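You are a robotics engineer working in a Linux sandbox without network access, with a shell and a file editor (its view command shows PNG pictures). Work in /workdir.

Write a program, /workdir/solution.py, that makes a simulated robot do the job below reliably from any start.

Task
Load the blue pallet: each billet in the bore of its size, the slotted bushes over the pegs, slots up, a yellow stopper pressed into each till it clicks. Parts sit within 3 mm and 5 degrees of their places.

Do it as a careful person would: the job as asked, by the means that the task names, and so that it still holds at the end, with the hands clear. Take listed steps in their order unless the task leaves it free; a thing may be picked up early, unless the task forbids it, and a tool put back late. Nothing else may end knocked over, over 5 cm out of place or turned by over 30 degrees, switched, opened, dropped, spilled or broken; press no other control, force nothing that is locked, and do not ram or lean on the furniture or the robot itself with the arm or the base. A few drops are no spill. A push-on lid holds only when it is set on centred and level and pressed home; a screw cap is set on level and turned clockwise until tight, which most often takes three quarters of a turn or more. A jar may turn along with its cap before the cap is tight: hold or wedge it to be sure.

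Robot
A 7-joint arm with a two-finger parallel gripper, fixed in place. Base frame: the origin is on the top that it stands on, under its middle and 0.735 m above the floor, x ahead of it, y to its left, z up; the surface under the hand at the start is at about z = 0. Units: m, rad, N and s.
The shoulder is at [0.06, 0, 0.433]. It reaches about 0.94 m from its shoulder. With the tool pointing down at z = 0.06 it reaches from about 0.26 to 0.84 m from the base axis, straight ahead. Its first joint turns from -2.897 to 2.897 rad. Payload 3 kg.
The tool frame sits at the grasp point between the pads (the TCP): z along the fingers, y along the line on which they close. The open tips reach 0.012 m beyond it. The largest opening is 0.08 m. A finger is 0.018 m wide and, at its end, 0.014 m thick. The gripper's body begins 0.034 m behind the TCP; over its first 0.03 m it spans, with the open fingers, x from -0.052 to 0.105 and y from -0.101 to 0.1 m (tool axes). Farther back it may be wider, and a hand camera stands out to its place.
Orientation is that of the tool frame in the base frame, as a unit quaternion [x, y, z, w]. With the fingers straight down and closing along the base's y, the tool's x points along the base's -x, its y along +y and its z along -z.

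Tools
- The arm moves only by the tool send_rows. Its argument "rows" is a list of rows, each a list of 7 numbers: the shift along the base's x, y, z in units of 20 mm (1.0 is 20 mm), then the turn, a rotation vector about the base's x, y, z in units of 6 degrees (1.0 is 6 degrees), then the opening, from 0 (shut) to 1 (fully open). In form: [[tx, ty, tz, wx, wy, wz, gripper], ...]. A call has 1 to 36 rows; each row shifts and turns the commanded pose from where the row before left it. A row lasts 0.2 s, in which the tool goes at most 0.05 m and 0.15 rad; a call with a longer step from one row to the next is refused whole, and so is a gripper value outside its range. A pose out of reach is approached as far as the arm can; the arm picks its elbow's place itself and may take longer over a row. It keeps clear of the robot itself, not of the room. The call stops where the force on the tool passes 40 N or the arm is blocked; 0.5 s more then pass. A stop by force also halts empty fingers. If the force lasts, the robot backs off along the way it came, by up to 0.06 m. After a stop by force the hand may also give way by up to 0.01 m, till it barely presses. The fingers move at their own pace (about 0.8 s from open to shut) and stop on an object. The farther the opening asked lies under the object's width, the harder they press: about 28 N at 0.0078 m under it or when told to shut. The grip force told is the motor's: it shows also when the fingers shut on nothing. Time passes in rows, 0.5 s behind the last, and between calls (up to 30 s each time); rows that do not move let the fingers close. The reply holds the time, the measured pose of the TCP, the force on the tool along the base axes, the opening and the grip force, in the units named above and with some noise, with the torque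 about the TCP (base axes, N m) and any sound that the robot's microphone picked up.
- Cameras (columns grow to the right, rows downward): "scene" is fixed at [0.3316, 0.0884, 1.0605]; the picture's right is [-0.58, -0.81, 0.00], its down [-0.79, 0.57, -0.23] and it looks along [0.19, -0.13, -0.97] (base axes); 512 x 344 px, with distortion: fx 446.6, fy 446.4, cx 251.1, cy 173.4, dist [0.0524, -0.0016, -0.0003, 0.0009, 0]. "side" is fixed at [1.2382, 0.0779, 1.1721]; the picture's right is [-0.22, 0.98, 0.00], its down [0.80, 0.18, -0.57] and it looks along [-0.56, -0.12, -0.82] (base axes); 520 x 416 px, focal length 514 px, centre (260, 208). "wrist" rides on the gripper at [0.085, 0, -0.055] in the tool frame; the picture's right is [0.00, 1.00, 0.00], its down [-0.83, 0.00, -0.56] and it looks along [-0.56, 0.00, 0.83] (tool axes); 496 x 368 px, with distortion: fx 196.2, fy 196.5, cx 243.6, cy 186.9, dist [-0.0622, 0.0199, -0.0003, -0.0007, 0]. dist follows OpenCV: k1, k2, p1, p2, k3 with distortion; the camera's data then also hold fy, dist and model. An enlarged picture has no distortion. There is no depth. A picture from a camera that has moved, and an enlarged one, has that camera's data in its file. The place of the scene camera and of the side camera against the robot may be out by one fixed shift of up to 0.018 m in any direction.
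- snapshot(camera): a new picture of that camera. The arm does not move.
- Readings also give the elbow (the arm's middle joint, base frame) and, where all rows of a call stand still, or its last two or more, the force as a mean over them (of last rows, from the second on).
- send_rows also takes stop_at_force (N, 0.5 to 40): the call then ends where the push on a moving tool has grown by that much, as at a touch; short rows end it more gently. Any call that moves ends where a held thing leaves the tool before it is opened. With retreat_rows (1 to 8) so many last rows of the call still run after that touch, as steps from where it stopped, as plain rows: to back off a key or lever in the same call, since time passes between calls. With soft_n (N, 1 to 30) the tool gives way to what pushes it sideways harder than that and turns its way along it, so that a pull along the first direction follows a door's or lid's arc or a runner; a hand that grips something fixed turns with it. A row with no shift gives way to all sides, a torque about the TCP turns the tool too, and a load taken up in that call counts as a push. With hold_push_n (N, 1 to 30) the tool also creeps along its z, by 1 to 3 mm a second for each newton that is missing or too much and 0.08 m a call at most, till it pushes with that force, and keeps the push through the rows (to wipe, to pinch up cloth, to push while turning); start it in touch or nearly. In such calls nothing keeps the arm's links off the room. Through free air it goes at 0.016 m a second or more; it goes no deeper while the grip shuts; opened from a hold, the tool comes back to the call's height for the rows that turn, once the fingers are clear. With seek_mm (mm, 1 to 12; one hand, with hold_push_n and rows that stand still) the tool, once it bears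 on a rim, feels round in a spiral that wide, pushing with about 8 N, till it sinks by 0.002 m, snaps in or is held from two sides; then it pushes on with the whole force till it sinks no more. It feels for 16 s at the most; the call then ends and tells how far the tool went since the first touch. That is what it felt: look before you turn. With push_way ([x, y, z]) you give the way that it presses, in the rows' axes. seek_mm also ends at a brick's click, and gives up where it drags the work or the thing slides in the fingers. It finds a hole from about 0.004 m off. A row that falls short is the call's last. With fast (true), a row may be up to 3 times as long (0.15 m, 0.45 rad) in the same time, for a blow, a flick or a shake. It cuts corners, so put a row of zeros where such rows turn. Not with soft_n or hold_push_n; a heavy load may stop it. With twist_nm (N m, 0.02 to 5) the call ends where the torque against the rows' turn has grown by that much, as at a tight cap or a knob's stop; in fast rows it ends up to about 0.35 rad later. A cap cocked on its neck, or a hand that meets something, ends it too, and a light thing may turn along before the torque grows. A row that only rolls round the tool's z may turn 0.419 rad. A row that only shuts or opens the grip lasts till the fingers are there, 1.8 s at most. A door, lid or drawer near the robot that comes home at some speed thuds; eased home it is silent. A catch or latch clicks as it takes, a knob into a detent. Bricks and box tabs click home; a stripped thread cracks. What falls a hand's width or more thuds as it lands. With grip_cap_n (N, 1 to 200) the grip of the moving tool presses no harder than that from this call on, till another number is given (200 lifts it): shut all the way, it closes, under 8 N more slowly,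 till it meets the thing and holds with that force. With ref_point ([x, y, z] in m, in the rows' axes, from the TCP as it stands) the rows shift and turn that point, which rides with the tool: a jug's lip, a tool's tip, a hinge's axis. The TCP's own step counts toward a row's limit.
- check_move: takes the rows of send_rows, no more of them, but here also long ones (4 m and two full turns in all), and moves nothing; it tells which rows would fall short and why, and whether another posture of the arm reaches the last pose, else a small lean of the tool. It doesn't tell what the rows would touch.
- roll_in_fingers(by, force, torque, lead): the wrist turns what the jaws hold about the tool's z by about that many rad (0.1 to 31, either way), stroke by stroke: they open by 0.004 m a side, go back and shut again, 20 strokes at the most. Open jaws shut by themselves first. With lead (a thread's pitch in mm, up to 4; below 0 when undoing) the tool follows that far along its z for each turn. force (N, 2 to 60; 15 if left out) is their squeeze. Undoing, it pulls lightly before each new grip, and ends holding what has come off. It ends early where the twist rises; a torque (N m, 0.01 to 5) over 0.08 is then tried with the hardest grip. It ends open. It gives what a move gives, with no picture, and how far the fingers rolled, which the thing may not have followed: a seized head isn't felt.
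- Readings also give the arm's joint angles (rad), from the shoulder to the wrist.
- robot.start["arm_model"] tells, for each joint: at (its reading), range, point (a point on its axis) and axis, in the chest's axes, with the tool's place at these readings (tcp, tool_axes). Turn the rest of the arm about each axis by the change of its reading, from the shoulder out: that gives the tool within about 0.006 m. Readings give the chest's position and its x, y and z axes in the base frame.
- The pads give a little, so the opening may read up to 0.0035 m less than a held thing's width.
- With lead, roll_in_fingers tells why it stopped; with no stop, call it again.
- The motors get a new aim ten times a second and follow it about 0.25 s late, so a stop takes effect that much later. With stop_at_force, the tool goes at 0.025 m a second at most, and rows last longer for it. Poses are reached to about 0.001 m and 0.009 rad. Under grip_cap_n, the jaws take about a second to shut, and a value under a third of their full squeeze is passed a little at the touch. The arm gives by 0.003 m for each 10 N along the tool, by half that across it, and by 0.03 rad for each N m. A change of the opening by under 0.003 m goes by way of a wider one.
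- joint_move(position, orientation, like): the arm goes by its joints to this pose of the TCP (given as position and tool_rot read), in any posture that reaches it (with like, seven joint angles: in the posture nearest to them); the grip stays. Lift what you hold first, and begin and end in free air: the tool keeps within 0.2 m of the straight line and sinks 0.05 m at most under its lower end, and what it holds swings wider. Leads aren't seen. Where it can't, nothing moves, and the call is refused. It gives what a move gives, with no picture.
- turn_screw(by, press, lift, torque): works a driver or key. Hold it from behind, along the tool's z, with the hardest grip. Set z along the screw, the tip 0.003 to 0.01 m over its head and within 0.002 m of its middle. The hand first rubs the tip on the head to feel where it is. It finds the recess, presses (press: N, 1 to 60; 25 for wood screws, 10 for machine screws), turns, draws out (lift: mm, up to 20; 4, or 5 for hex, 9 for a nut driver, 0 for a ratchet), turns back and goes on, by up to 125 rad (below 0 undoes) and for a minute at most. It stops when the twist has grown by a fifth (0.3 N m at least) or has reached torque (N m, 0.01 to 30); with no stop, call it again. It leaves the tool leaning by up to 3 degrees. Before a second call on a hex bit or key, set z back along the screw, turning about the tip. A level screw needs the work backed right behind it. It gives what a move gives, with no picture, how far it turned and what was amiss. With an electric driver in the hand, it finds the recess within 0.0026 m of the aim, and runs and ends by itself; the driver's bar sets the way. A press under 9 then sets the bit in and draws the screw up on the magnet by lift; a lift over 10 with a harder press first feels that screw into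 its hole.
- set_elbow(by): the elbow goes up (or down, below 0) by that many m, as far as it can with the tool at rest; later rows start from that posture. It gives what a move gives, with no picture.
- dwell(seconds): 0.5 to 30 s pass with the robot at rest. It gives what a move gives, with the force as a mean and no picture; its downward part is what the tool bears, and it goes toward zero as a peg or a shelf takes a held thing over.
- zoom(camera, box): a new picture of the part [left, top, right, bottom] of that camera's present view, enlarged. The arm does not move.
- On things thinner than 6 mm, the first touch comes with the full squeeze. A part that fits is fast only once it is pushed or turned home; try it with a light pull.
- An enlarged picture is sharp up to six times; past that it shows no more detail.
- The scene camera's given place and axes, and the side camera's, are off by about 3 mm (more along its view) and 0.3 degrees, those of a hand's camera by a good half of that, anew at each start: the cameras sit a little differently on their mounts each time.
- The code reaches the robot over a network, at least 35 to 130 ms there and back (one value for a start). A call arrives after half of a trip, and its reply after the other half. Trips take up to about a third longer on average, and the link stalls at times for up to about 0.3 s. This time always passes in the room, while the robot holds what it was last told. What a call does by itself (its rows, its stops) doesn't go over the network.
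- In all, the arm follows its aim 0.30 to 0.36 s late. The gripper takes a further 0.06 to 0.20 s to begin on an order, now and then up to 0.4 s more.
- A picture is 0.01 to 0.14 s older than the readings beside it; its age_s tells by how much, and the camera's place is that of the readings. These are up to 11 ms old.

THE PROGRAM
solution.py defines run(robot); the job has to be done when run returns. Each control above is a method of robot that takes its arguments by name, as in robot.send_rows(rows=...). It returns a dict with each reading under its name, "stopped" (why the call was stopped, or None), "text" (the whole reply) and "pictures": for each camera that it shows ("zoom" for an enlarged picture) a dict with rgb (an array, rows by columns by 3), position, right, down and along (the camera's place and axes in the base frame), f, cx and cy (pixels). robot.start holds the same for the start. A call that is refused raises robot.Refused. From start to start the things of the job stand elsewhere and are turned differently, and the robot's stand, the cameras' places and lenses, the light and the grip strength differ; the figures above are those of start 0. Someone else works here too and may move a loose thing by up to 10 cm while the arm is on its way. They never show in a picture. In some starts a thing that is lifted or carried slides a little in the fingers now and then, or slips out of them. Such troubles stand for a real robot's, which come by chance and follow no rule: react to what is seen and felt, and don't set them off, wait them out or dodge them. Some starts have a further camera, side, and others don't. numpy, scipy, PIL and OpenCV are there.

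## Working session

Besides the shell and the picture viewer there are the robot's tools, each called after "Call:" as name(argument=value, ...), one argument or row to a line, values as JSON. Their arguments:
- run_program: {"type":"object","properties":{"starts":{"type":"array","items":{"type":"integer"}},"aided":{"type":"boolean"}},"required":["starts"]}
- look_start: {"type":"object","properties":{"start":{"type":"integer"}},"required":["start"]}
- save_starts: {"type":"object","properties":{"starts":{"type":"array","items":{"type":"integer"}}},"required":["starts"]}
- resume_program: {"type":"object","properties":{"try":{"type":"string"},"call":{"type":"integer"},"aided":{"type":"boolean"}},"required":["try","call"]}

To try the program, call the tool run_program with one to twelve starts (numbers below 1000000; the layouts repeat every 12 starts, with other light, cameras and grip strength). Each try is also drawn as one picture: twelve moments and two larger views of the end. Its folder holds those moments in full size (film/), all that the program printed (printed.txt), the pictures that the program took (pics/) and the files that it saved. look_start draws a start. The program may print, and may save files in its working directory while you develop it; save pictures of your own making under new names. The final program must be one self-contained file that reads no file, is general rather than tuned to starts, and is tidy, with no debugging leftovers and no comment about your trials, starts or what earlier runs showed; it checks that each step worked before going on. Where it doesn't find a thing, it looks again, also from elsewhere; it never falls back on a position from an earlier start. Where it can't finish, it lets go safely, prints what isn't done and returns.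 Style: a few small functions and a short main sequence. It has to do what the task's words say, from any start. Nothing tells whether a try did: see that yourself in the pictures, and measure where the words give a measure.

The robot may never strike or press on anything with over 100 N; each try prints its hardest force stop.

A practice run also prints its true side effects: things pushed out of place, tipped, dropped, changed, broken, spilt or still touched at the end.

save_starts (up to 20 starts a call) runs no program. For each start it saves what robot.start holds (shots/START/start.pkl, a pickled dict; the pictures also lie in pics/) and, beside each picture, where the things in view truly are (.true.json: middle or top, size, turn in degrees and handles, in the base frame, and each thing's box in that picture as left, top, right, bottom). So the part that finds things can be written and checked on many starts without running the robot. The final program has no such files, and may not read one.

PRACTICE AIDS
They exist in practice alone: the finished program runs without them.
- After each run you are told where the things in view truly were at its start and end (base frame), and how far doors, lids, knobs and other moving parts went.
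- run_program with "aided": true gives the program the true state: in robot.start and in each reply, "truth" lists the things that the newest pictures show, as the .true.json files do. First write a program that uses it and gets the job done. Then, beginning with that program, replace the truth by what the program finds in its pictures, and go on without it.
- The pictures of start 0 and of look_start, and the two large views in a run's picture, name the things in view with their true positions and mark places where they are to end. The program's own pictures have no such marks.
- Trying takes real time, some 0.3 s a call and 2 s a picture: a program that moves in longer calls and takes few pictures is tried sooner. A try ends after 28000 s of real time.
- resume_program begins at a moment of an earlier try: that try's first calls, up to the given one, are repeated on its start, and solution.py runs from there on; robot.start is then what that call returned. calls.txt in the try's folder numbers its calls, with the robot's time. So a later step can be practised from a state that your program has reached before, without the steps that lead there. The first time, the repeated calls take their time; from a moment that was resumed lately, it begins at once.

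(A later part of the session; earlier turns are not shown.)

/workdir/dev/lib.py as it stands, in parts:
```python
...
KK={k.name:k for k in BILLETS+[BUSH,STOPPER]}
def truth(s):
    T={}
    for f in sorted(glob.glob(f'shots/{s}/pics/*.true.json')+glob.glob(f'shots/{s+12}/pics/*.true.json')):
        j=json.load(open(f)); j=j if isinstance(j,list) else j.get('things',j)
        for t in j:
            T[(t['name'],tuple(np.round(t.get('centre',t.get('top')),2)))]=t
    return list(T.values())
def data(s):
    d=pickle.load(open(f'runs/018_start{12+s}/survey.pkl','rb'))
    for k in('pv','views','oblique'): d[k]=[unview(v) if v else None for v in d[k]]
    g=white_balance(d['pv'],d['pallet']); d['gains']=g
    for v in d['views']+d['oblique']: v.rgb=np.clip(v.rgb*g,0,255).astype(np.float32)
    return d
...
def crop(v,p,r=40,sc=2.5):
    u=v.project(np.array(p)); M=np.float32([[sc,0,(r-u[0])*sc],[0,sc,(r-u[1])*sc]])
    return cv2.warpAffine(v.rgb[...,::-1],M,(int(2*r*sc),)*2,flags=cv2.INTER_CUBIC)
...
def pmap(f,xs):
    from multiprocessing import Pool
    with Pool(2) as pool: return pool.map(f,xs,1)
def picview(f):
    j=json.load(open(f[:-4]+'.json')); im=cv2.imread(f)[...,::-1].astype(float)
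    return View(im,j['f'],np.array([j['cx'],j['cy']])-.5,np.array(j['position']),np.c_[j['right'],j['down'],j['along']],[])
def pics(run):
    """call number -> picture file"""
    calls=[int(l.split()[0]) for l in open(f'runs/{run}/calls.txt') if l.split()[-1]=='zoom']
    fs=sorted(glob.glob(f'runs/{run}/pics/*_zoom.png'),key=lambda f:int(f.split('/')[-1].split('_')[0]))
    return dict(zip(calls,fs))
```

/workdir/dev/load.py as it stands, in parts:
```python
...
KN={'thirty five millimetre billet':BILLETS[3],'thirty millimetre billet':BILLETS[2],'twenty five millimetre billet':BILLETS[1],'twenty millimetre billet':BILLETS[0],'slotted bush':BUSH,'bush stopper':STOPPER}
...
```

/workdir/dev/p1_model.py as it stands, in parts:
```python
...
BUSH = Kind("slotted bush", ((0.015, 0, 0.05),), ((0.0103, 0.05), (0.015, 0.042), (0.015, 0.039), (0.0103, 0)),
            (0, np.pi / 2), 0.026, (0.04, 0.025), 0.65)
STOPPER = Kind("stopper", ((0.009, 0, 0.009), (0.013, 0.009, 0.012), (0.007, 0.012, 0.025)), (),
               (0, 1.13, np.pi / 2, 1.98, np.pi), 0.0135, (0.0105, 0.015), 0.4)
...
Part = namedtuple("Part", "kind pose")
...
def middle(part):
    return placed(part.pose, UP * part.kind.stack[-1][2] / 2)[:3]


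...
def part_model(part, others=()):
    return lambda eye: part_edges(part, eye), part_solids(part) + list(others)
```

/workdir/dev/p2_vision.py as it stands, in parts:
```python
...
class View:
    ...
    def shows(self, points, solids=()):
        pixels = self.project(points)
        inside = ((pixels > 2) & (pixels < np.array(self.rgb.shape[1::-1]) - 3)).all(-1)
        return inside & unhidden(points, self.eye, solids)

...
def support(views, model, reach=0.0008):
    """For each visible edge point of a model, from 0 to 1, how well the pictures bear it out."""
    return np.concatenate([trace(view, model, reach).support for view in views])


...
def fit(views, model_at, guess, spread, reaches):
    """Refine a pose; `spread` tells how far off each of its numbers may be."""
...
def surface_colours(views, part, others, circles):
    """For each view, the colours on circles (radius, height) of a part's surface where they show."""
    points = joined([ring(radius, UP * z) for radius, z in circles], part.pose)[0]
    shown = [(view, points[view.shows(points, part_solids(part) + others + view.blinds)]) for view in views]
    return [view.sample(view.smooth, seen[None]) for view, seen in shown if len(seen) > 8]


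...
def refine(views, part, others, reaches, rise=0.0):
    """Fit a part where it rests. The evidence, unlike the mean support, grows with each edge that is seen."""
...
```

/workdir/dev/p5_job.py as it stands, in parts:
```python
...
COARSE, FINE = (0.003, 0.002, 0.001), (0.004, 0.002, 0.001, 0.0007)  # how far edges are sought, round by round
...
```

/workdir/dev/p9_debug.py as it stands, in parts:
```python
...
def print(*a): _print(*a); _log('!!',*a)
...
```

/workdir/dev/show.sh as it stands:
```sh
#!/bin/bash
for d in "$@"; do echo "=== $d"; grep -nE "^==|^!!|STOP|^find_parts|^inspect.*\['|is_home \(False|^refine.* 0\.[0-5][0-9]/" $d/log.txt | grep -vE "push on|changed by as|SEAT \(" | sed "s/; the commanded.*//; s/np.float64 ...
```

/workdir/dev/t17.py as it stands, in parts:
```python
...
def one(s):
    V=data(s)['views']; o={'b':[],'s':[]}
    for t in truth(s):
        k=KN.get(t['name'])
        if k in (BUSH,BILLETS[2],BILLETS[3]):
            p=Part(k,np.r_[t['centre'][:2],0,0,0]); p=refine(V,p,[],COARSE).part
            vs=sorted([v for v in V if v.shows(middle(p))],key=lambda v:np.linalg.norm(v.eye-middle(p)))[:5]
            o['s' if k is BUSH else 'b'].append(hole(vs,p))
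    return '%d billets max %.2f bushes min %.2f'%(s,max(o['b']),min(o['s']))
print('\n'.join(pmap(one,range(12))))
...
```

```bash
cd /workdir; W=220 dev/show.sh runs/020_start29 | head -60; grep -nE "^suspects|^best_parts|^inspect" runs/020_start29/log.txt | sed 's/np.float64//g' | cut -c1-330 | sed -n 1,30p
```

```text
=== runs/020_start29
47:find_parts  ...20[0.712, -0.028, 0.001] st[0.767, -0.026, 0.001] MISSING, []) (7.5s)
121:!! INJECT lift 53 [0.5836, 0.0049, 0.0941] 0.0001
122:!! the part has slipped out of the fingers
174:inspect (array([ 0.3162, -0.5749, 0.0013]), [35[0.234, -0.624, 0.019, 0.004, 1.571]]) (0.5s)
175:find_parts ...st[0.767, -0.026, 0.001] 35[0.234, -0.624, 0.019, 0.004, 1.571] MISSING, []) (6.8s)
177:== NO PLAN 35 mm billet (0.6s)
245:== slotted bush cost 4.87 [0.1945 0.0552 0.0013 0.3895 0. ] grip [ 0. 0. 40.6] [ 0. 50.] [ 0.5162 -0.1989 0.0011 0.3742 0. ] STAGE (1.9s)
271:!! INJECT lift 31 [0.5716, -0.1359, 0.0793] 0.0
272:!! the part has slipped out of the fingers
318:inspect (array([ 0.5442, -0.1669, 0.0013]), [sl[0.542, -0.168, 0.001]]) (1.8s)
326:inspect (array([ 0.4842, -0.3389, 0.0013]), [35[0.552, -0.382, 0.019, 1.573, 1.571]]) (0.7s)
327:find_parts ...sl[0.542, -0.168, 0.001] 35[0.552, -0.382, 0.019, 1.573, 1.571] MISSING, []) (8.2s)
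329:== NO PLAN 35 mm billet (1.0s)
337:refine sl [-0.2 0.2 -0. 0. -0. ] 0.00/0 est-true [39.1 44.3 1.3]
338:!! the slotted bush is no longer where it was
384:inspect (array([ 0.4882, -0.2309, 0.0015]), [sl[0.484, -0.231, 0.001]]) (1.8s)
390:inspect (array([ 0.3162, -0.5749, 0.0015]), [35[0.284, -0.624, 0.019, 3.141, 1.571]]) (0.6s)
391:find_parts ...sl[0.484, -0.231, 0.001] 35[0.284, -0.624, 0.019, 3.141, 1.571] MISSING, []) (7.9s)
393:== NO PLAN 35 mm billet (0.6s)
425:!! INJECT lift 59 [0.4275, -0.1203, 0.1034] 0.0
426:!! the part has slipped out of the fingers
472:inspect (array([ 0.4602, -0.1389, 0.0012]), [st[0.461, -0.138, 0.001]]) (2.3s)
529:find_parts ...st[0.301, -0.097, 0.001] st[0.461, -0.138, 0.001] MISSING, [35 mm billet]) (13.7s)
561:inspect (array([ 0.2562, -0.5269, 0.0011]), [35[0.273, -0.59, 0.019, -0.023, 1.571]]) (0.3s)
562:find_parts ...st[0.461, -0.138, 0.001] 35[0.273, -0.59, 0.019, -0.023, 1.571] MISSING, []) (7.6s)
564:== 35 mm billet cost 18.29 [ 0.2735 -0.5899 0.0186 -0.0233 1.5708] grip [-5.1 0. 46.1] [ 0. -40.] [ 0.7202 -0.1229 0.0011 0.6013 0. ] STAGE (1.5s)
568:refine 35 [ 2.1 -1.8 -0. 37.5 0. ] 0.32/-10 est-true [-34.4 23.7 9.6]
569:!! the 35 mm billet is no longer where it was
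613:inspect (array([ 0.3162, -0.5749, 0.0015]), [35[0.234, -0.624, 0.019, 0.001, 1.571]]) (0.5s)
614:find_parts ...st[0.409, -0.151, 0.001] 35[0.234, -0.624, 0.019, 0.001, 1.571] MISSING, []) (4.8s)
616:== NO PLAN 35 mm billet (0.6s)
620: #446 t721 send 17 {} [0.2511, -0.2708, 0.1178] w 0.0306 F [0.0, -0.4, 0.5] J [-0.9, 0.3, 0.1, 2.9, 0.5, -0.1, -1.4] STOP stopped in row 17: the force on the tool passed its limit at 57 N (the readings are from after
621:!! the hand didnt get to where it should
667:inspect (array([ 0.2562, -0.2709, 0.0014]), [st[0.253, -0.269, 0.001]]) (2.4s)
699:inspect (array([ 0.2562, -0.5349, 0.0014]), [35[0.269, -0.582, 0.019, 0.007, 1.571]]) (0.5s)
700:find_parts ...st[0.253, -0.269, 0.001] 35[0.269, -0.582, 0.019, 0.007, 1.571] MISSING, []) (9.9s)
702:== 35 mm billet cost 18.65 [ 0.2693 -0.5818 0.0189 0.0071 1.5708] grip [-3.9 0. 44.6] [ 0. -40.] [ 0.7202 -0.1229 0.0014 0.6013 0. ] STAGE (1.5s)
706:refine 35 [ 3. -2.3 0. -7.1 0. ] 0.33/-9 est-true [-37.6 30.9 9.9]
707:!! the 35 mm billet is no longer where it was
751:inspect (array([ 0.3162, -0.5749, 0.0015]), [35[0.284, -0.624, 0.019, 3.147, 1.571]]) (0.6s)
752:find_parts ...st[0.253, -0.268, 0.001] 35[0.284, -0.624, 0.019, 3.147, 1.571] MISSING, []) (5.5s)
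754:== NO PLAN 35 mm billet (0.7s)
786:!! INJECT lift 102 [0.4589, -0.0579, 0.1304] 0.0001
787:!! the part has slipped out of the fingers
833:inspect (array([ 0.4802, -0.2909, 0.0013]), [st[0.476, -0.283, 0.018, 5.179, 1.98]]) (2.6s)
839:inspect (array([ 0.2562, -0.5309, 0.0013]), [35[0.271, -0.583, 0.019, 0.007, 1.571]]) (0.5s)
840:find_parts ...st[0.476, -0.283, 0.018, 5.179, 1.98] 35[0.271, -0.583, 0.019, 0.007, 1.571] MISSING, []) (8.1s)
842:== 35 mm billet cost 24.43 [ 0.2707 -0.5829 0.0188 0.0072 1.5708] grip [-5.9 0. 45.4] [ 0. -48.] [ 0.7115 -0.1463 0.0188 1.2159 1.5708] STAGE (11.1s)
846:refine 35 [ 2.2 -1.7 0. 32.1 0. ] 0.47/8 est-true [-37.1 31.4 9.8]
847:!! the 35 mm billet is no longer where it was
890:inspect (array([ 0.3202, -0.5749, 0.0014]), [35[0.284, -0.624, 0.019, 3.143, 1.571]]) (1.7s)
904:inspect (array([ 0.4802, -0.2949, 0.0014]), [st[0.476, -0.282, 0.018, 5.171, 1.98]]) (1.8s)
905:find_parts ...35[0.284, -0.624, 0.019, 3.143, 1.571] st[0.476, -0.282, 0.018, 5.171, 1.98] MISSING, []) (9.5s)
907:== NO PLAN 35 mm billet (0.6s)
939:!! INJECT lift 101 [0.5216, -0.0568, 0.1319] 0.0
940:!! the part has slipped out of the fingers
986:inspect (array([ 0.5202, -0.2909, 0.0011]), [st[0.526, -0.298, 0.009, 2.2, 1.13], st[0.475, -0.283, 0.018, 5.184, 1.98]]) (2.2s)
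1049:find_part ...1049:find_parts ([st[0.526, -0.298, 0.009, 2.2, 1.13] st[0.475, -0.283, 0.018, 5.184, 1.98] MISSING, [35 mm billet]) (13.5s)
1083:inspect (array([ 0.5242, -0.2909, 0.0011]), [st[0.527, -0.298, 0.009, 2.19, 1.13], st[0.476, -0.282, 0.018, 5.181, 1.98]]) (2.2s)
160:suspects [[0.555, -0.024, 0.029], [0.316, -0.575, 0.001], [0.672, 0.013, 0.001], [0.584, 0.005, 0.029], [0.16, -0.431, 0.001], [0.425, -0.024, 0.029], [0.248, -0.511, 0.001], [0.496, -0.423, 0.001], [0.848, -0.307, 0.001]] (0.0s)
167:best_parts [('35[0.522, 0.005, 0.029, 0.0, 0.0]', 0.0, 0), ('35[0.582, 0.005, 0.029, -0.0, 0.0]', 0.0, 0), ('35[0.583, 0.006, 0.014, 0.0, -0.0]', 0.0, 0)] (0.0s)
168:inspect (array([ 0.5553, -0.0242,  0.0293]), []) (1.2s)
173:best_parts [('35[0.234, -0.624, 0.019, 0.004, 1.571]', 0.64, 33), ('35[0.284, -0.624, 0.019, 3.147, 1.571]', 0.64, 33), ('35[0.275, -0.541, 0.019, -0.004, 1.571]', 0.51, 18)] (0.0s)
174:inspect (array([ 0.3162, -0.5749,  0.0013]), ['35[0.234, -0.624, 0.019, 0.004, 1.571]']) (0.5s)
310:suspects [[0.544, -0.167, 0.001], [0.484, -0.339, 0.001], [0.48, -0.391, 0.001], [0.316, -0.575, 0.001], [0.904, -0.299, 0.001], [0.555, -0.024, 0.029], [0.572, -0.136, 0.001], [0.42, -0.375, 0.001], [0.425, -0.024, 0.029]] (0.0s)
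317:best_parts [('sl[0.542, -0.168, 0.001, 0.0, 0.0]', 0.78, 131), ('sl[0.542, -0.17, 0.001, 0.0, 0.0]', 0.74, 116), ('35[0.54, -0.168, 0.001, -0.0, -0.0]', 0.0, 0)] (0.0s)
318:inspect (array([ 0.5442, -0.1669,  0.0013]), ['sl[0.542, -0.168, 0.001, 0.0, 0.0]']) (1.8s)
325:best_parts [('35[0.552, -0.382, 0.019, 1.573, 1.571]', 0.67, 24), ('35[0.552, -0.332, 0.019, 4.717, 1.571]', 0.66, 24), ('35[0.413, -0.365, 0.019, 1.58, 1.571]', 0.47, 10)] (0.0s)
326:inspect (array([ 0.4842, -0.3389,  0.0013]), ['35[0.552, -0.382, 0.019, 1.573, 1.571]']) (0.7s)
376:suspects [[0.488, -0.231, 0.001], [0.316, -0.575, 0.001], [0.7, -0.283, 0.001], [0.542, -0.168, 0.001], [0.555, -0.024, 0.029], [0.54, -0.327, 0.001], [0.912, -0.303, 0.001], [0.248, -0.511, 0.001], [0.425, -0.024, 0.029]] (0.0s)
383:best_parts [('sl[0.484, -0.231, 0.001, 0.0, -0.0]', 0.82, 146), ('35[0.486, -0.229, 0.001, 0.0, 0.0]', 0.0, 0), ('sl[0.473, -0.203, 0.001, -0.0, 0.0]', 0.0, 0)] (0.0s)
384:inspect (array([ 0.4882, -0.2309,  0.0015]), ['sl[0.484, -0.231, 0.001, 0.0, -0.0]']) (1.8s)
389:best_parts [('35[0.284, -0.624, 0.019, 3.141, 1.571]', 0.64, 32), ('35[0.234, -0.624, 0.019, -0.001, 1.571]', 0.63, 30), ('35[0.318, -0.582, 0.019, 3.143, 1.571]', 0.52, 20)] (0.0s)
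390:inspect (array([ 0.3162, -0.5749,  0.0015]), ['35[0.284, -0.624, 0.019, 3.141, 1.571]']) (0.6s)
464:suspects [[0.46, -0.139, 0.001], [0.256, -0.527, 0.001], [0.268, -0.575, 0.001], [0.376, -0.255, 0.001], [1.036, -0.575, 0.001], [0.425, -0.024, 0.029], [0.428, -0.12, 0.001], [0.716, -0.263, 0.001], [0.555, -0.024, 0.029]] (0.0s)
471:best_parts [('st[0.461, -0.138, 0.001, 0.0, -0.0]', 0.91, 96), ('st[0.409, -0.15, 0.001, -0.0, 0.0]', 0.93, 80), ('st[0.409, -0.15, 0.026, -0.0, 3.142]', 0.79, 73)] (0.0s)
472:inspect (array([ 0.4602, -0.1389,  0.0012]), ['st[0.461, -0.138, 0.001, 0.0, -0.0]']) (2.3s)
477:best_parts [('35[0.274, -0.582, 0.019, 0.006, 1.571]', 0.55, 16), ('35[0.324, -0.582, 0.019, 3.147, 1.571]', 0.55, 16), ('35[0.32, -0.582, 0.019, 3.144, 1.571]', 0.5, 13)] (0.0s)
478:inspect (array([ 0.2562, -0.5269,  0.0012]), []) (0.6s)
483:best_parts [('35[0.275, -0.582, 0.019, -0.001, 1.571]', 0.52, 20), ('35[0.325, -0.583, 0.019, 3.141, 1.571]', 0.52, 20), ('35[0.319, -0.582, 0.019, 3.152, 1.571]', 0.45, 9)] (0.0s)
484:inspect (array([ 0.2682, -0.5749,  0.0012]), []) (0.7s)
491:best_parts [('35[0.389, -0.265, 0.001, -0.0, 0.0]', 0.41, 1), ('35[0.346, -0.245, 0.001, 0.0, -0.0]', 0.0, 0), ('35[0.583, 0.006, 0.009, 0.0, -0.0]', 0.0, 0)] (0.0s)
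492:inspect (array([ 0.3762, -0.2549,  0.0012]), []) (0.8s)
495:best_parts [('35[0.583, 0.006, 0.009, 0.0, -0.0]', 0.0, 0), ('35[0.397, -0.057, 0.07, 0.0, -0.0]', 0.0, 0), ('35[0.459, -0.057, 0.07, 0.0, -0.0]', 0.0, 0)] (0.0s)
496:inspect (array([ 1.0362, -0.5749,  0.0012]), []) (0.3s)
503:best_parts [('35[0.457, -0.055, 0.029, 0.0, -0.0]', 0.0, 0), ('35[0.401, -0.058, 0.029, 0.0, 0.0]', 0.0, 0), ('35[0.457, 0.004, 0.029, 0.0, 0.0]', 0.0, 0)] (0.0s)
504:inspect (array([ 0.425 , -0.0243,  0.0292]), []) (1.1s)
511:best_parts [('35[0.409, -0.151, 0.001, -0.0, 0.0]', 0.0, 0), ('35[0.458, -0.14, 0.001, 0.0, -0.0]', 0.0, 0), ('35[0.454, -0.154, 0.019, 1.288, 1.571]', 0.0, 0)] (0.0s)
512:inspect (array([ 0.4275, -0.1203,  0.0012]), []) (0.8s)
```

```bash
cd /workdir; cat > dev/t18.py <<'EOF'
exec(open('dev/lib.py').read())
P=pics('020_start31'); V=[picview(P[k]) for k in P if 12<k<44]
rows=[]
for xy in ((.388,-.095),(.502,.119),(.326,-.089),(.719,-.027)):
    m=np.r_[xy,0.025]
    vs=sorted([v for v in V if v.shows(m)],key=lambda v:np.linalg.norm(v.eye-m))[:5]
    rows.append(np.hstack([crop(v,m+(0,0,.012),r=25,sc=4) for v in vs]))
cv2.imwrite('dev/a.png',np.vstack(rows))
EOF
python3 dev/t18.py
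```

```text
[ WARN:0@0.438] global loadsave.cpp:1063 imwrite_ Unsupported depth image for selected encoder is fallbacked to CV_8U.
```

View /workdir/dev/a.png

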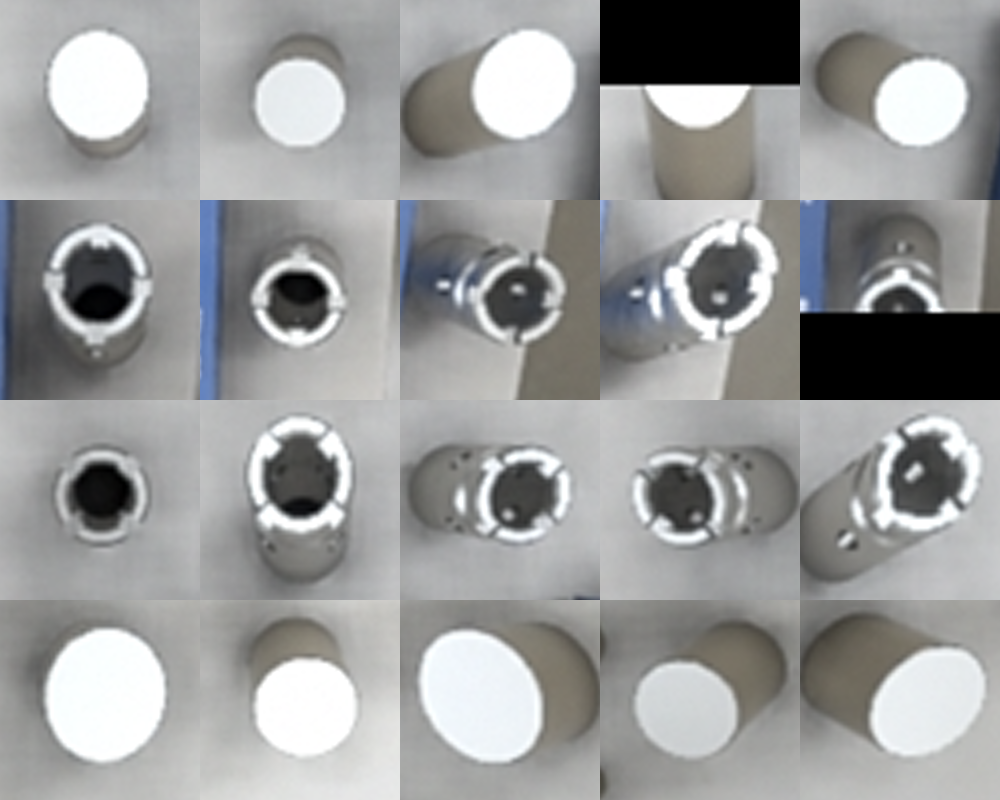

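```bash
cd /workdir; cat > dev/t19.py <<'EOF'
exec(open('dev/lib.py').read())
import re
def mottle(views,part,others=[]):
    r,_,top=part.kind.stack[-1]
    cs=surface_colours(views,part,others,[(s*r,top) for s in (0.3,0.5,0.6,0.7,0.8)])
    return np.median([1-np.divide(*np.percentile(c.mean(-1)+1,(10,90))) for c in cs])
def one(s):
    V=data(s)['views']; o={'b':[],'s':[]}
    for t in truth(s):
        k=KN.get(t['name'])
        if k and k is not STOPPER:
            p=Part(k,np.r_[t['centre'][:2],0,0,0]); p=refine(V,p,[],COARSE).part
            vs=sorted([v for v in V if v.shows(middle(p))],key=lambda v:np.linalg.norm(v.eye-middle(p)))[:5]
            o['s' if k is BUSH else 'b'].append(mottle(vs,p))
    return '%d billets max %.2f bushes min %.2f'%(s,max(o['b']),min(o['s']))
print('\n'.join(pmap(one,range(12))))
def run(d):
    P=pics(d); L=open(f'runs/{d}/log.txt').read().split('\n'); out={'b':[],'s':[]}
    for i,l in enumerate(L):
        if l.startswith('== ') and 'cost' in l and 'stopper' not in l:
            k=KK[l[3:l.index(' cost')]]; src=np.array(l.split('[')[1].split(']')[0].split(),float)
            if abs(src[4])>.1: continue
            for m in L[i:i+8]:
                z=re.match(r'  #(\d+) zoom',m)
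                if z:
                    v=picview(P[int(z[1])]); 
                    pose=fit([v],lambda p:part_model(Part(k,p)),src,(.005,.005,.002,0,0),(.006,)+FINE)
                    sup=support([v],part_model(Part(k,pose))).mean()
                    if sup>.6: out['s' if k is BUSH else 'b'].append(round(float(mottle([v],Part(k,pose))),2))
                    break
    return d,max(out['b']),min(out['s'])
print(pmap(run,[d.split('/')[1] for d in sorted(glob.glob('runs/019*')+glob.glob('runs/020*')+glob.glob('runs/017*'))]))
EOF
OMP_NUM_THREADS=1 timeout 500 python3 dev/t19.py
```

```text
0 billets max 0.06 bushes min 0.66
1 billets max 0.07 bushes min 0.79
2 billets max 0.07 bushes min 0.68
3 billets max 0.08 bushes min 0.60
4 billets max 0.08 bushes min 0.69
5 billets max 0.08 bushes min 0.55
6 billets max 0.06 bushes min 0.66
7 billets max 0.06 bushes min 0.71
8 billets max 0.09 bushes min 0.69
9 billets max 0.05 bushes min 0.68
10 billets max 0.06 bushes min 0.73
11 billets max 0.06 bushes min 0.70
[('017_start10', 0.25, 0.47), ('017_start2', 0.19, 0.28), ('017_start3', 0.26, 0.38), ('017_start5', 0.29, 0.49), ('017_start6', 0.28, 0.45), ('017_start8', 0.26, 0.31), ('019_start10', 0.22, 0.35), ('019_start2', 0.27, 0.39), ('019_start24', 0.3, 0.48), ('019_start25', 0.19, 0.33), ('019_start28', 0.23, 0.39), ('019_start32', 0.27, 0.32), ('020_start29', 0.28, 0.59), ('020_start31', 0.28, 0.61), ('020_start33', 0.22, 0.53), ('020_start35', 0.35, 0.34)]
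```

```bash
cd /workdir; grep -nE "^suspects|^best_parts|^inspect" runs/020_start31/log.txt | sed 's/np.float64//g' | cut -c1-300 | sed -n 4,24p; grep -nE "^suspects" runs/020_start31/log.txt | cut -c1-300
```

```text
130:best_parts [('25[0.653, -0.013, 0.002, -0.0, 0.0]', 0.82, 79), ('25[0.683, 0.032, 0.002, -0.0, 0.0]', 0.0, 0), ('25[0.685, 0.016, 0.014, 1.685, 1.571]', 0.0, 0)] (0.0s)
131:inspect (array([ 0.6523, -0.0127,  0.0017]), ['25[0.653, -0.013, 0.002, -0.0, 0.0]']) (0.4s)
224:suspects [[0.136, -0.469, 0.002], [0.252, -0.525, 0.002], [0.555, 0.025, 0.03], [0.448, -0.381, 0.002], [0.66, 0.027, 0.002], [0.32, -0.525, 0.002], [0.92, -0.249, 0.002], [0.602, 0.048, 0.03], [0.425, 0.025, 0.03]] (0.0s)
227:best_parts [('35[0.112, -0.479, 0.019, 4.714, 1.571]', 0.47, 8), ('35[0.112, -0.529, 0.019, 1.573, 1.571]', 0.47, 7), ('35[0.131, -0.468, 0.019, 4.715, 1.571]', 0.41, 1)] (0.0s)
228:inspect (array([ 0.1363, -0.4687,  0.0019]), []) (1.0s)
233:best_parts [('35[0.237, -0.574, 0.019, 0.017, 1.571]', 0.68, 47), ('35[0.287, -0.573, 0.019, 3.168, 1.571]', 0.68, 47), ('35[0.287, -0.532, 0.019, 3.151, 1.571]', 0.44, 6)] (0.0s)
234:inspect (array([ 0.2523, -0.5247,  0.0019]), ['35[0.237, -0.574, 0.019, 0.017, 1.571]']) (1.8s)
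241:best_parts [('st[0.584, -0.007, 0.03, 0.0, -0.0]', 0.0, 0), ('st[0.522, -0.007, 0.03, -0.0, -0.0]', 0.0, 0), ('st[0.523, 0.061, 0.03, -0.0, 0.0]', 0.0, 0)] (0.0s)
242:inspect (array([0.5554, 0.0255, 0.0299]), []) (2.5s)
249:best_parts [('st[0.416, -0.311, 0.002, -0.0, 0.0]', 0.0, 0), ('st[0.44, -0.31, 0.002, -0.0, -0.0]', 0.0, 0), ('st[0.473, -0.387, 0.002, -0.0, -0.0]', 0.0, 0)] (0.0s)
250:inspect (array([ 0.4483, -0.3807,  0.0019]), []) (2.0s)
257:best_parts [('st[0.666, 0.029, 0.002, -0.0, 0.0]', 0.0, 0), ('st[0.662, 0.025, 0.002, -0.0, 0.0]', 0.0, 0), ('st[0.683, 0.075, 0.01, 4.183, 1.13]', 0.0, 0)] (0.0s)
258:inspect (array([0.6603, 0.0273, 0.0019]), []) (1.4s)
263:best_parts [('st[0.336, -0.506, 0.002, 0.0, 0.0]', 0.0, 0), ('st[0.338, -0.513, 0.002, -0.0, -0.0]', 0.0, 0), ('st[0.278, -0.57, 0.002, -0.0, -0.0]', 0.0, 0)] (0.0s)
264:inspect (array([ 0.3203, -0.5247,  0.0019]), []) (1.4s)
269:best_parts [('st[0.928, -0.25, 0.002, -0.0, -0.0]', 0.0, 0), ('st[0.925, -0.266, 0.002, -0.0, 0.0]', 0.0, 0), ('st[0.926, -0.255, 0.002, -0.0, -0.0]', 0.0, 0)] (0.0s)
270:inspect (array([ 0.9203, -0.2487,  0.0019]), []) (1.4s)
277:best_parts [('st[0.583, -0.008, 0.03, 0.0, 0.0]', 0.0, 0), ('st[0.611, 0.078, 0.03, -0.0, 0.0]', 0.0, 0), ('st[0.612, -0.012, 0.03, -0.0, -0.0]', 0.0, 0)] (0.0s)
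278:inspect (array([0.6024, 0.0484, 0.0299]), []) (1.5s)
285:best_parts [('st[0.397, -0.008, 0.03, -0.0, -0.0]', 0.0, 0), ('st[0.459, -0.008, 0.03, -0.0, -0.0]', 0.0, 0), ('st[0.397, 0.056, 0.03, -0.0, -0.0]', 0.0, 0)] (0.0s)
286:inspect (array([0.4254, 0.0254, 0.0299]), []) (2.4s)
117:suspects [[0.316, -0.525, 0.002], [0.652, -0.013, 0.002], [0.208, -0.353, 0.002], [0.248, -0.465, 0.002], [0.555, 0.025, 0.03], [0.452, -0.321, 0.002], [0.606, 0.036, 0.03], [0.928, -0.249, 0.002], [0.425, 0.025, 0.03]] (0.0s)
224:suspects [[0.136, -0.469, 0.002], [0.252, -0.525, 0.002], [0.555, 0.025, 0.03], [0.448, -0.381, 0.002], [0.66, 0.027, 0.002], [0.32, -0.525, 0.002], [0.92, -0.249, 0.002], [0.602, 0.048, 0.03], [0.425, 0.025, 0.03]] (0.0s)
378:suspects [[0.208, -0.053, 0.002], [0.456, -0.321, 0.002], [0.255, -0.078, 0.002], [0.924, -0.249, 0.002], [0.072, -0.025, 0.002], [0.84, -0.241, 0.002], [0.316, -0.317, 0.002], [0.425, 0.025, 0.03], [0.555, 0.025, 0.03]] (0.0s)
469:suspects [[0.068, -0.033, 0.002], [0.936, -0.261, 0.002], [1.016, -0.525, 0.002], [0.255, -0.078, 0.002], [0.14, 0.043, 0.002], [0.316, -0.317, 0.002], [0.84, -0.241, 0.002], [0.425, 0.025, 0.03], [0.555, 0.025, 0.03]] (0.0s)
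692:suspects [[0.336, -0.113, 0.002], [0.32, -0.313, 0.002], [0.864, -0.213, 0.002], [0.968, -0.209, 0.002], [0.328, -0.457, 0.002], [0.348, -0.193, 0.002], [0.397, -0.137, 0.002], [0.426, 0.025, 0.03], [0.556, 0.025, 0.03]] (0.0s)
789:suspects [[0.32, -0.313, 0.002], [0.864, -0.213, 0.002], [0.972, -0.209, 0.002], [0.236, -0.317, 0.002], [0.348, -0.193, 0.002], [0.328, -0.457, 0.002], [0.397, -0.137, 0.002], [0.426, 0.025, 0.03], [0.556, 0.025, 0.03]] (0.0s)
933:suspects [[0.324, -0.309, 0.002], [0.868, -0.213, 0.002], [0.964, -0.209, 0.002], [0.976, -0.457, 0.002], [0.352, -0.193, 0.002], [0.236, -0.317, 0.002], [0.397, -0.137, 0.002], [0.426, 0.026, 0.03], [0.556, 0.026, 0.03]] (0.0s)
1028:suspects [[0.324, -0.309, 0.002], [0.864, -0.213, 0.002], [0.964, -0.209, 0.002], [0.352, -0.193, 0.002], [0.236, -0.317, 0.002], [0.388, -0.213, 0.002], [0.397, -0.137, 0.002], [0.426, 0.026, 0.03], [0.556, 0.026, 0.03]] (0.0s)
1152:suspects [[0.32, -0.313, 0.002], [0.864, -0.213, 0.002], [0.98, -0.457, 0.002], [0.64, -0.357, 0.002], [0.94, -0.213, 0.002], [0.44, -0.049, 0.002], [0.397, -0.137, 0.002], [0.426, 0.025, 0.03], [0.556, 0.025, 0.03]] (0.0s)
1249:suspects [[0.32, -0.313, 0.002], [0.864, -0.213, 0.002], [0.976, -0.457, 0.002], [0.94, -0.213, 0.002], [0.236, -0.317, 0.002], [0.352, -0.193, 0.002], [0.397, -0.137, 0.002], [0.426, 0.026, 0.03], [0.556, 0.026, 0.03]] (0.0s)
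```

View /workdir/runs/020_start31/film.png

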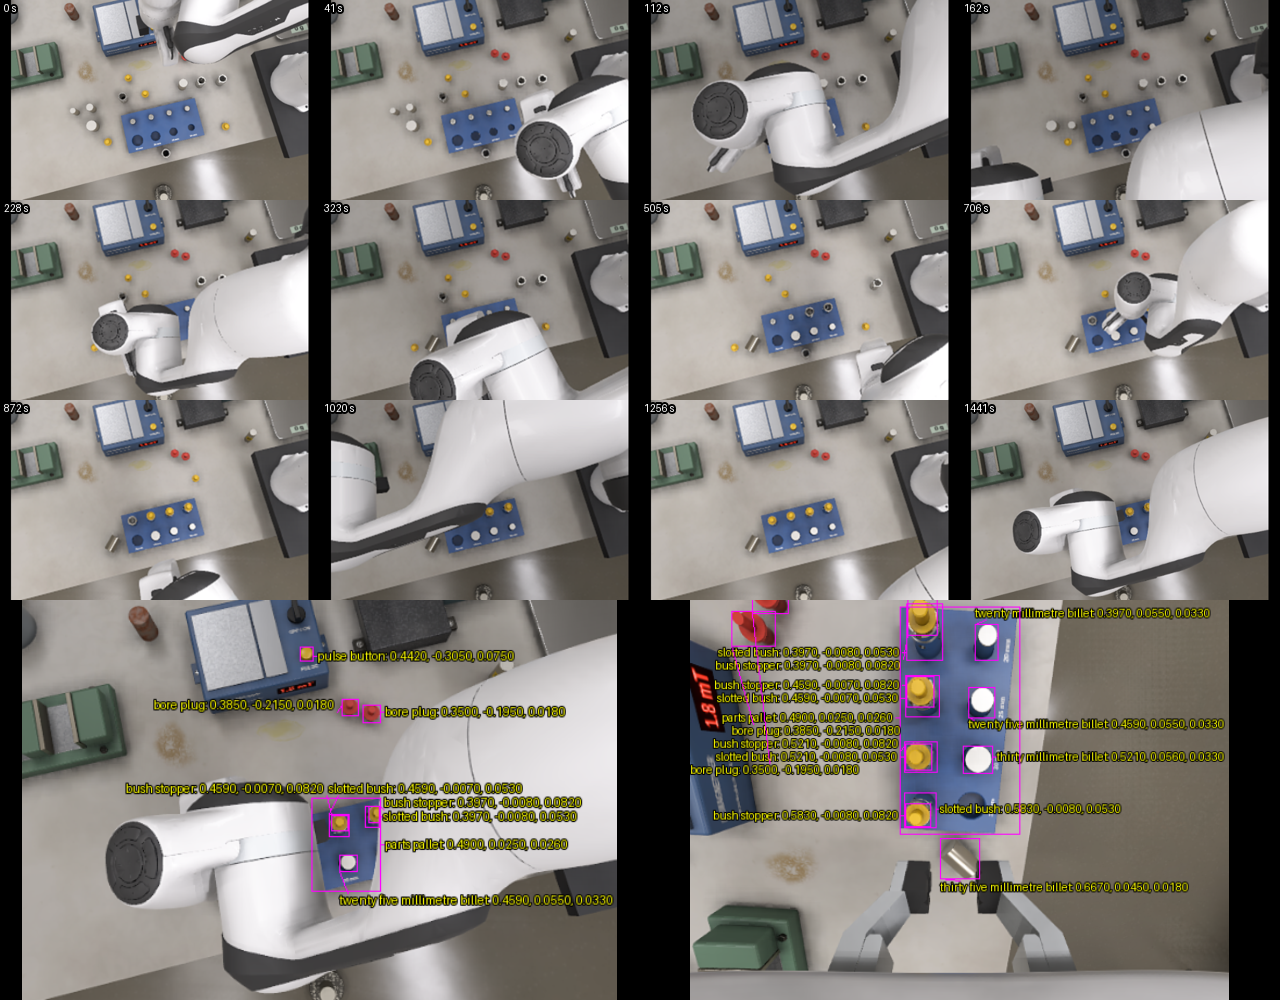

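```bash
cd /workdir; sed -n '47p;614,626p' runs/020_start29/log.txt | cut -c1-600; sed -n '562,572p' runs/020_start29/log.txt | cut -c1-250;  grep -n -A3 "0.253 \|0.2529\|0.2531\|0.2532" runs/020_start29/log.txt | grep -E "==|send" | cut -c1-220 | head; grep -A4 "== stopper" runs/017_start5/log.txt | cut -c1-200 | grep -E "==|send"
```

```text
find_parts (['sl[0.267, 0.039, 0.001, -0.0, -0.0]', 'sl[0.331, -0.165, 0.001, -0.0, -0.0]', '35[0.759, -0.122, 0.001, -0.0, 0.0]', 'sl[0.454, -0.213, 0.001, 0.0, -0.0]', '30[0.648, -0.13, 0.001, -0.0, 0.0]', 'sl[0.194, 0.055, 0.001, -0.0, -0.0]', '25[0.754, 0.021, 0.001, -0.0, 0.0]', 'st[0.302, -0.097, 0.001, -0.0, -0.0]', 'st[0.41, -0.15, 0.001, -0.0, -0.0]', 'st[0.253, -0.268, 0.001, -0.0, 0.0]', '20[0.712, -0.028, 0.001, 0.0, -0.0]', 'st[0.767, -0.026, 0.001, -0.0, 0.0]'], 'MISSING', []) (7.5s)
find_parts (['st[0.253, -0.269, 0.001, -0.0, -0.0]', 'st[0.301, -0.097, 0.001, -0.0, -0.0]', 'st[0.461, -0.138, 0.001, -0.0, 0.0]', 'st[0.409, -0.151, 0.001, -0.0, -0.0]', '35[0.234, -0.624, 0.019, 0.001, 1.571]'], 'MISSING', []) (4.8s)
next_plan 
== NO PLAN 35 mm billet (0.6s)
next_plan 
== stopper cost 0.87 [ 0.2529 -0.2686  0.0015  0.0993  0.    ] grip [ 0.   0.  25.5] [0. 0.] [ 0.3971 -0.0572  0.0705  0.0937  0.    ] SEAT (2.2s)
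best_route ('z', [337, 306, 276, 245, 214, 184, 160, 86], 'strain 0.89') (0.5s)
  #446 t721 send 17 {} [0.2511, -0.2708, 0.1178] w 0.0306 F [0.0, -0.4, 0.5] J [-0.9, 0.3, 0.1, 2.9, 0.5, -0.1, -1.4]  STOP stopped in row 17: the force on the tool passed its limit at 57 N (the readings are from after the stop); the 
!! Looking again: the hand didn't get to where it should
  #447 t722 send 1 {} [0.2511, -0.271, 0.1182] w 0.0393 F [0.0, 0.7, 0.9] J [-0.9, 0.3, 0.0, 2.9, 0.5, -0.0, -1.4]  
  #448 t724 send 5 {} [0.2514, -0.2702, 0.1778] w 0.0393 F [-0.8, 0.0, 1.3] J [-0.5, 0.0, -0.4, 2.9, 0.1, 0.2, -1.1]  
  #449 t726 send 6 {} [0.3363, -0.3937, 0.1763] w 0.0393 F [0.9, 0.5, -0.2] J [-0.6, 0.3, -0.3, 2.4, 0.3, 0.4, -1.3]  
  #450 t728 send 6 {} [0.3384, -0.3904, 0.3389] w 0.0393 F [0.1, -1.4, -0.6] J [-0.5, -0.1, -0.4, 2.4, -0.1, 0.8, -1.0]  
  #451 t730 send 5 {} [0.3419, -0.3188, 0.3408] w 0.0393 F [1.0, 0.7, -0.4] J [-0.5, -0.1, -0.3, 2.4, -0.3, 1.1, -0.5]  
find_parts (['st[0.253, -0.269, 0.001, -0.0, -0.0]', 'st[0.41, -0.151, 0.001, -0.0, 0.0]', 'st[0.301, -0.097, 0.001, -0.0, -0.0]', 'st[0.461, -0.138, 0.001, -0.0, -0.0]', '35[0.273, -0.59, 0.019, -0.023, 1.571]'], 'MISSING', []) (7.6s)
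next_plan 
== 35 mm billet cost 18.29 [ 0.2735 -0.5899  0.0186 -0.0233  1.5708] grip [-5.1  0.  46.1] [  0. -40.] [ 0.7202 -0.1229  0.0011  0.6013  0.    ] STAGE (1.5s)
best_route ('z', [336, 316, 296, 276, 256, 236, 216, 196, 176, 160, 143], 'strain 0.90') (0.6s)
  #404 t663 send 16 {} [0.3669, -0.5897, 0.1467] w 0.0512 F [0.5, 0.1, 0.0] J [-0.6, 1.2, -0.4, 1.1, -0.2, 1.5, -0.8]  
  #405 zoom [153, 129, 330, 260]
refine 35 [ 2.1 -1.8 -0.  37.5  0. ] 0.32/-10  est-true [-34.4  23.7   9.6]
!! Looking again: the 35 mm billet is no longer where it was
  #406 t665 send 1 {} [0.3668, -0.5897, 0.1466] w 0.0602 F [-0.3, 0.0, -0.1] J [-0.6, 1.2, -0.4, 1.1, -0.2, 1.5, -0.8]  
  #407 t666 send 5 {} [0.411, -0.5915, 0.1849] w 0.0602 F [0.9, -0.1, -0.3] J [-0.7, 1.3, -0.4, 0.7, -0.2, 1.7, -0.9]  
  #408 t670 send 10 {} [0.3072, -0.4113, 0.1862] w 0.0602 F [0.3, 0.3, 0.3] J [-0.8, 0.3, -0.2, 2.5, 0.2, 0.4, -1.1]  
618:== stopper cost 0.87 [ 0.2529 -0.2686  0.0015  0.0993  0.    ] grip [ 0.   0.  25.5] [0. 0.] [ 0.3971 -0.0572  0.0705  0.0937  0.    ] SEAT (2.2s)
620-  #446 t721 send 17 {} [0.2511, -0.2708, 0.1178] w 0.0306 F [0.0, -0.4, 0.5] J [-0.9, 0.3, 0.1, 2.9, 0.5, -0.1, -1.4]  STOP stopped in row 17: the force on the tool passed its limit at 57 N (the readings are from aft
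== stopper cost 4.43 [ 0.7672 -0.0271 -0.0002 -0.0383  0.    ] grip [ 0.  0. 21.] [0. 0.] [ 0.728  -0.0068 -0.0003 -0.0102  0.    ] STAGE (34.0s)
  #198 t602 send 10 {} [0.7692, -0.0289, 0.0811] w 0.0418 F [-0.2, 0.3, 0.3] J [-0.0, 1.0, -0.0, 1.4, 0.0, 0.7, -0.0]  
== stopper cost 0.79 [ 0.728  -0.0068 -0.0003 -0.0102  0.    ] grip [ 0.   0.  25.5] [0. 0.] [ 0.3962 -0.0571  0.0687  0.0934 -0.    ] SEAT (18.7s)
  #208 t638 send 7 {} [0.7275, -0.0074, 0.0854] w 0.0305 F [-0.2, 0.4, -0.2] J [0.0, 0.9, -0.0, 1.7, 0.0, 0.6, -0.0]  
== stopper cost 4.55 [ 0.4098 -0.1519 -0.0002  1.6847 -0.    ] grip [ 0.  0. 21.] [0. 0.] [ 0.472  -0.1828 -0.0009  1.6768  0.    ] STAGE (26.4s)
  #219 t689 send 22 {} [0.411, -0.1525, 0.0837] w 0.0417 F [0.5, 1.0, -0.6] J [-0.5, 0.5, -0.0, 2.7, -0.4, -0.0, -1.8]  
== stopper cost 0.78 [ 0.472  -0.1828 -0.0009 -0.4176  0.    ] grip [ 0.   0.  25.5] [0. 0.] [ 0.459  -0.0574  0.0681 -0.4046 -0.    ] SEAT (12.6s)
  #229 t725 send 30 {} [0.4702, -0.1819, 0.0849] w 0.0303 F [0.3, -0.2, 0.2] J [-0.4, 0.5, -0.0, 2.5, 0.1, 0.1, -0.1]  
== stopper cost 4.79 [ 0.3017 -0.098  -0.0002 -0.1236 -0.    ] grip [ 2.2  0.  22.7] [ 0. 16.] [ 0.472  -0.1828 -0.0005 -0.1558  0.    ] STAGE (14.3s)
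  #240 t760 send 10 {} [0.3211, -0.0996, 0.0822] w 0.0416 F [-0.3, 0.1, 0.0] J [-0.2, 0.4, -0.1, 2.8, -0.0, 0.2, -0.1]  
== stopper cost 0.78 [ 0.472  -0.1828 -0.0005 -0.4176  0.    ] grip [ 0.   0.  25.5] [0. 0.] [ 0.5207 -0.0573  0.0685 -0.3856 -0.    ] SEAT (6.6s)
  #250 t787 send 12 {} [0.4735, -0.1822, 0.0847] w 0.03 F [0.5, 0.5, 0.1] J [-0.3, 0.5, -0.1, 2.5, 0.2, 0.1, -0.1]  
== stopper cost 4.85 [ 0.2533 -0.2705 -0.0002 -1.7356  0.    ] grip [ 0.4  0.  21. ] [0. 4.] [ 0.728  -0.0068 -0.0004 -1.581   0.    ] STAGE (6.8s)
  #261 t817 send 20 {} [0.2538, -0.2744, 0.0817] w 0.0418 F [0.3, 0.1, 0.2] J [-0.7, 0.5, -0.0, 2.7, 1.1, 0.1, -0.1]  
== stopper cost 9.07 [ 0.3352 -0.2954 -0.0003  1.7973 -0.    ] grip [ 1.7  0.  22.8] [ 0. 12.] [ 0.732  -0.0108 -0.0003  1.8165  0.    ] STAGE (7.8s)
  #305 t888 send 33 {} [0.3293, -0.2799, 0.0781] w 0.0418 F [0.2, 0.2, -0.3] J [-0.3, 0.7, -0.6, 2.7, -0.7, -0.3, -1.8]  
== stopper cost 0.79 [ 0.732  -0.0108 -0.0003 -0.0161  0.    ] grip [ 0.   0.  25.5] [0. 0.] [ 0.5832 -0.0576  0.0687 -0.1096 -0.    ] SEAT (0.6s)
  #316 t916 send 21 {} [0.731, -0.0107, 0.0849] w 0.0301 F [0.2, 0.3, -0.3] J [0.1, 0.9, -0.1, 1.6, 0.1, 0.6, -0.1]  
```

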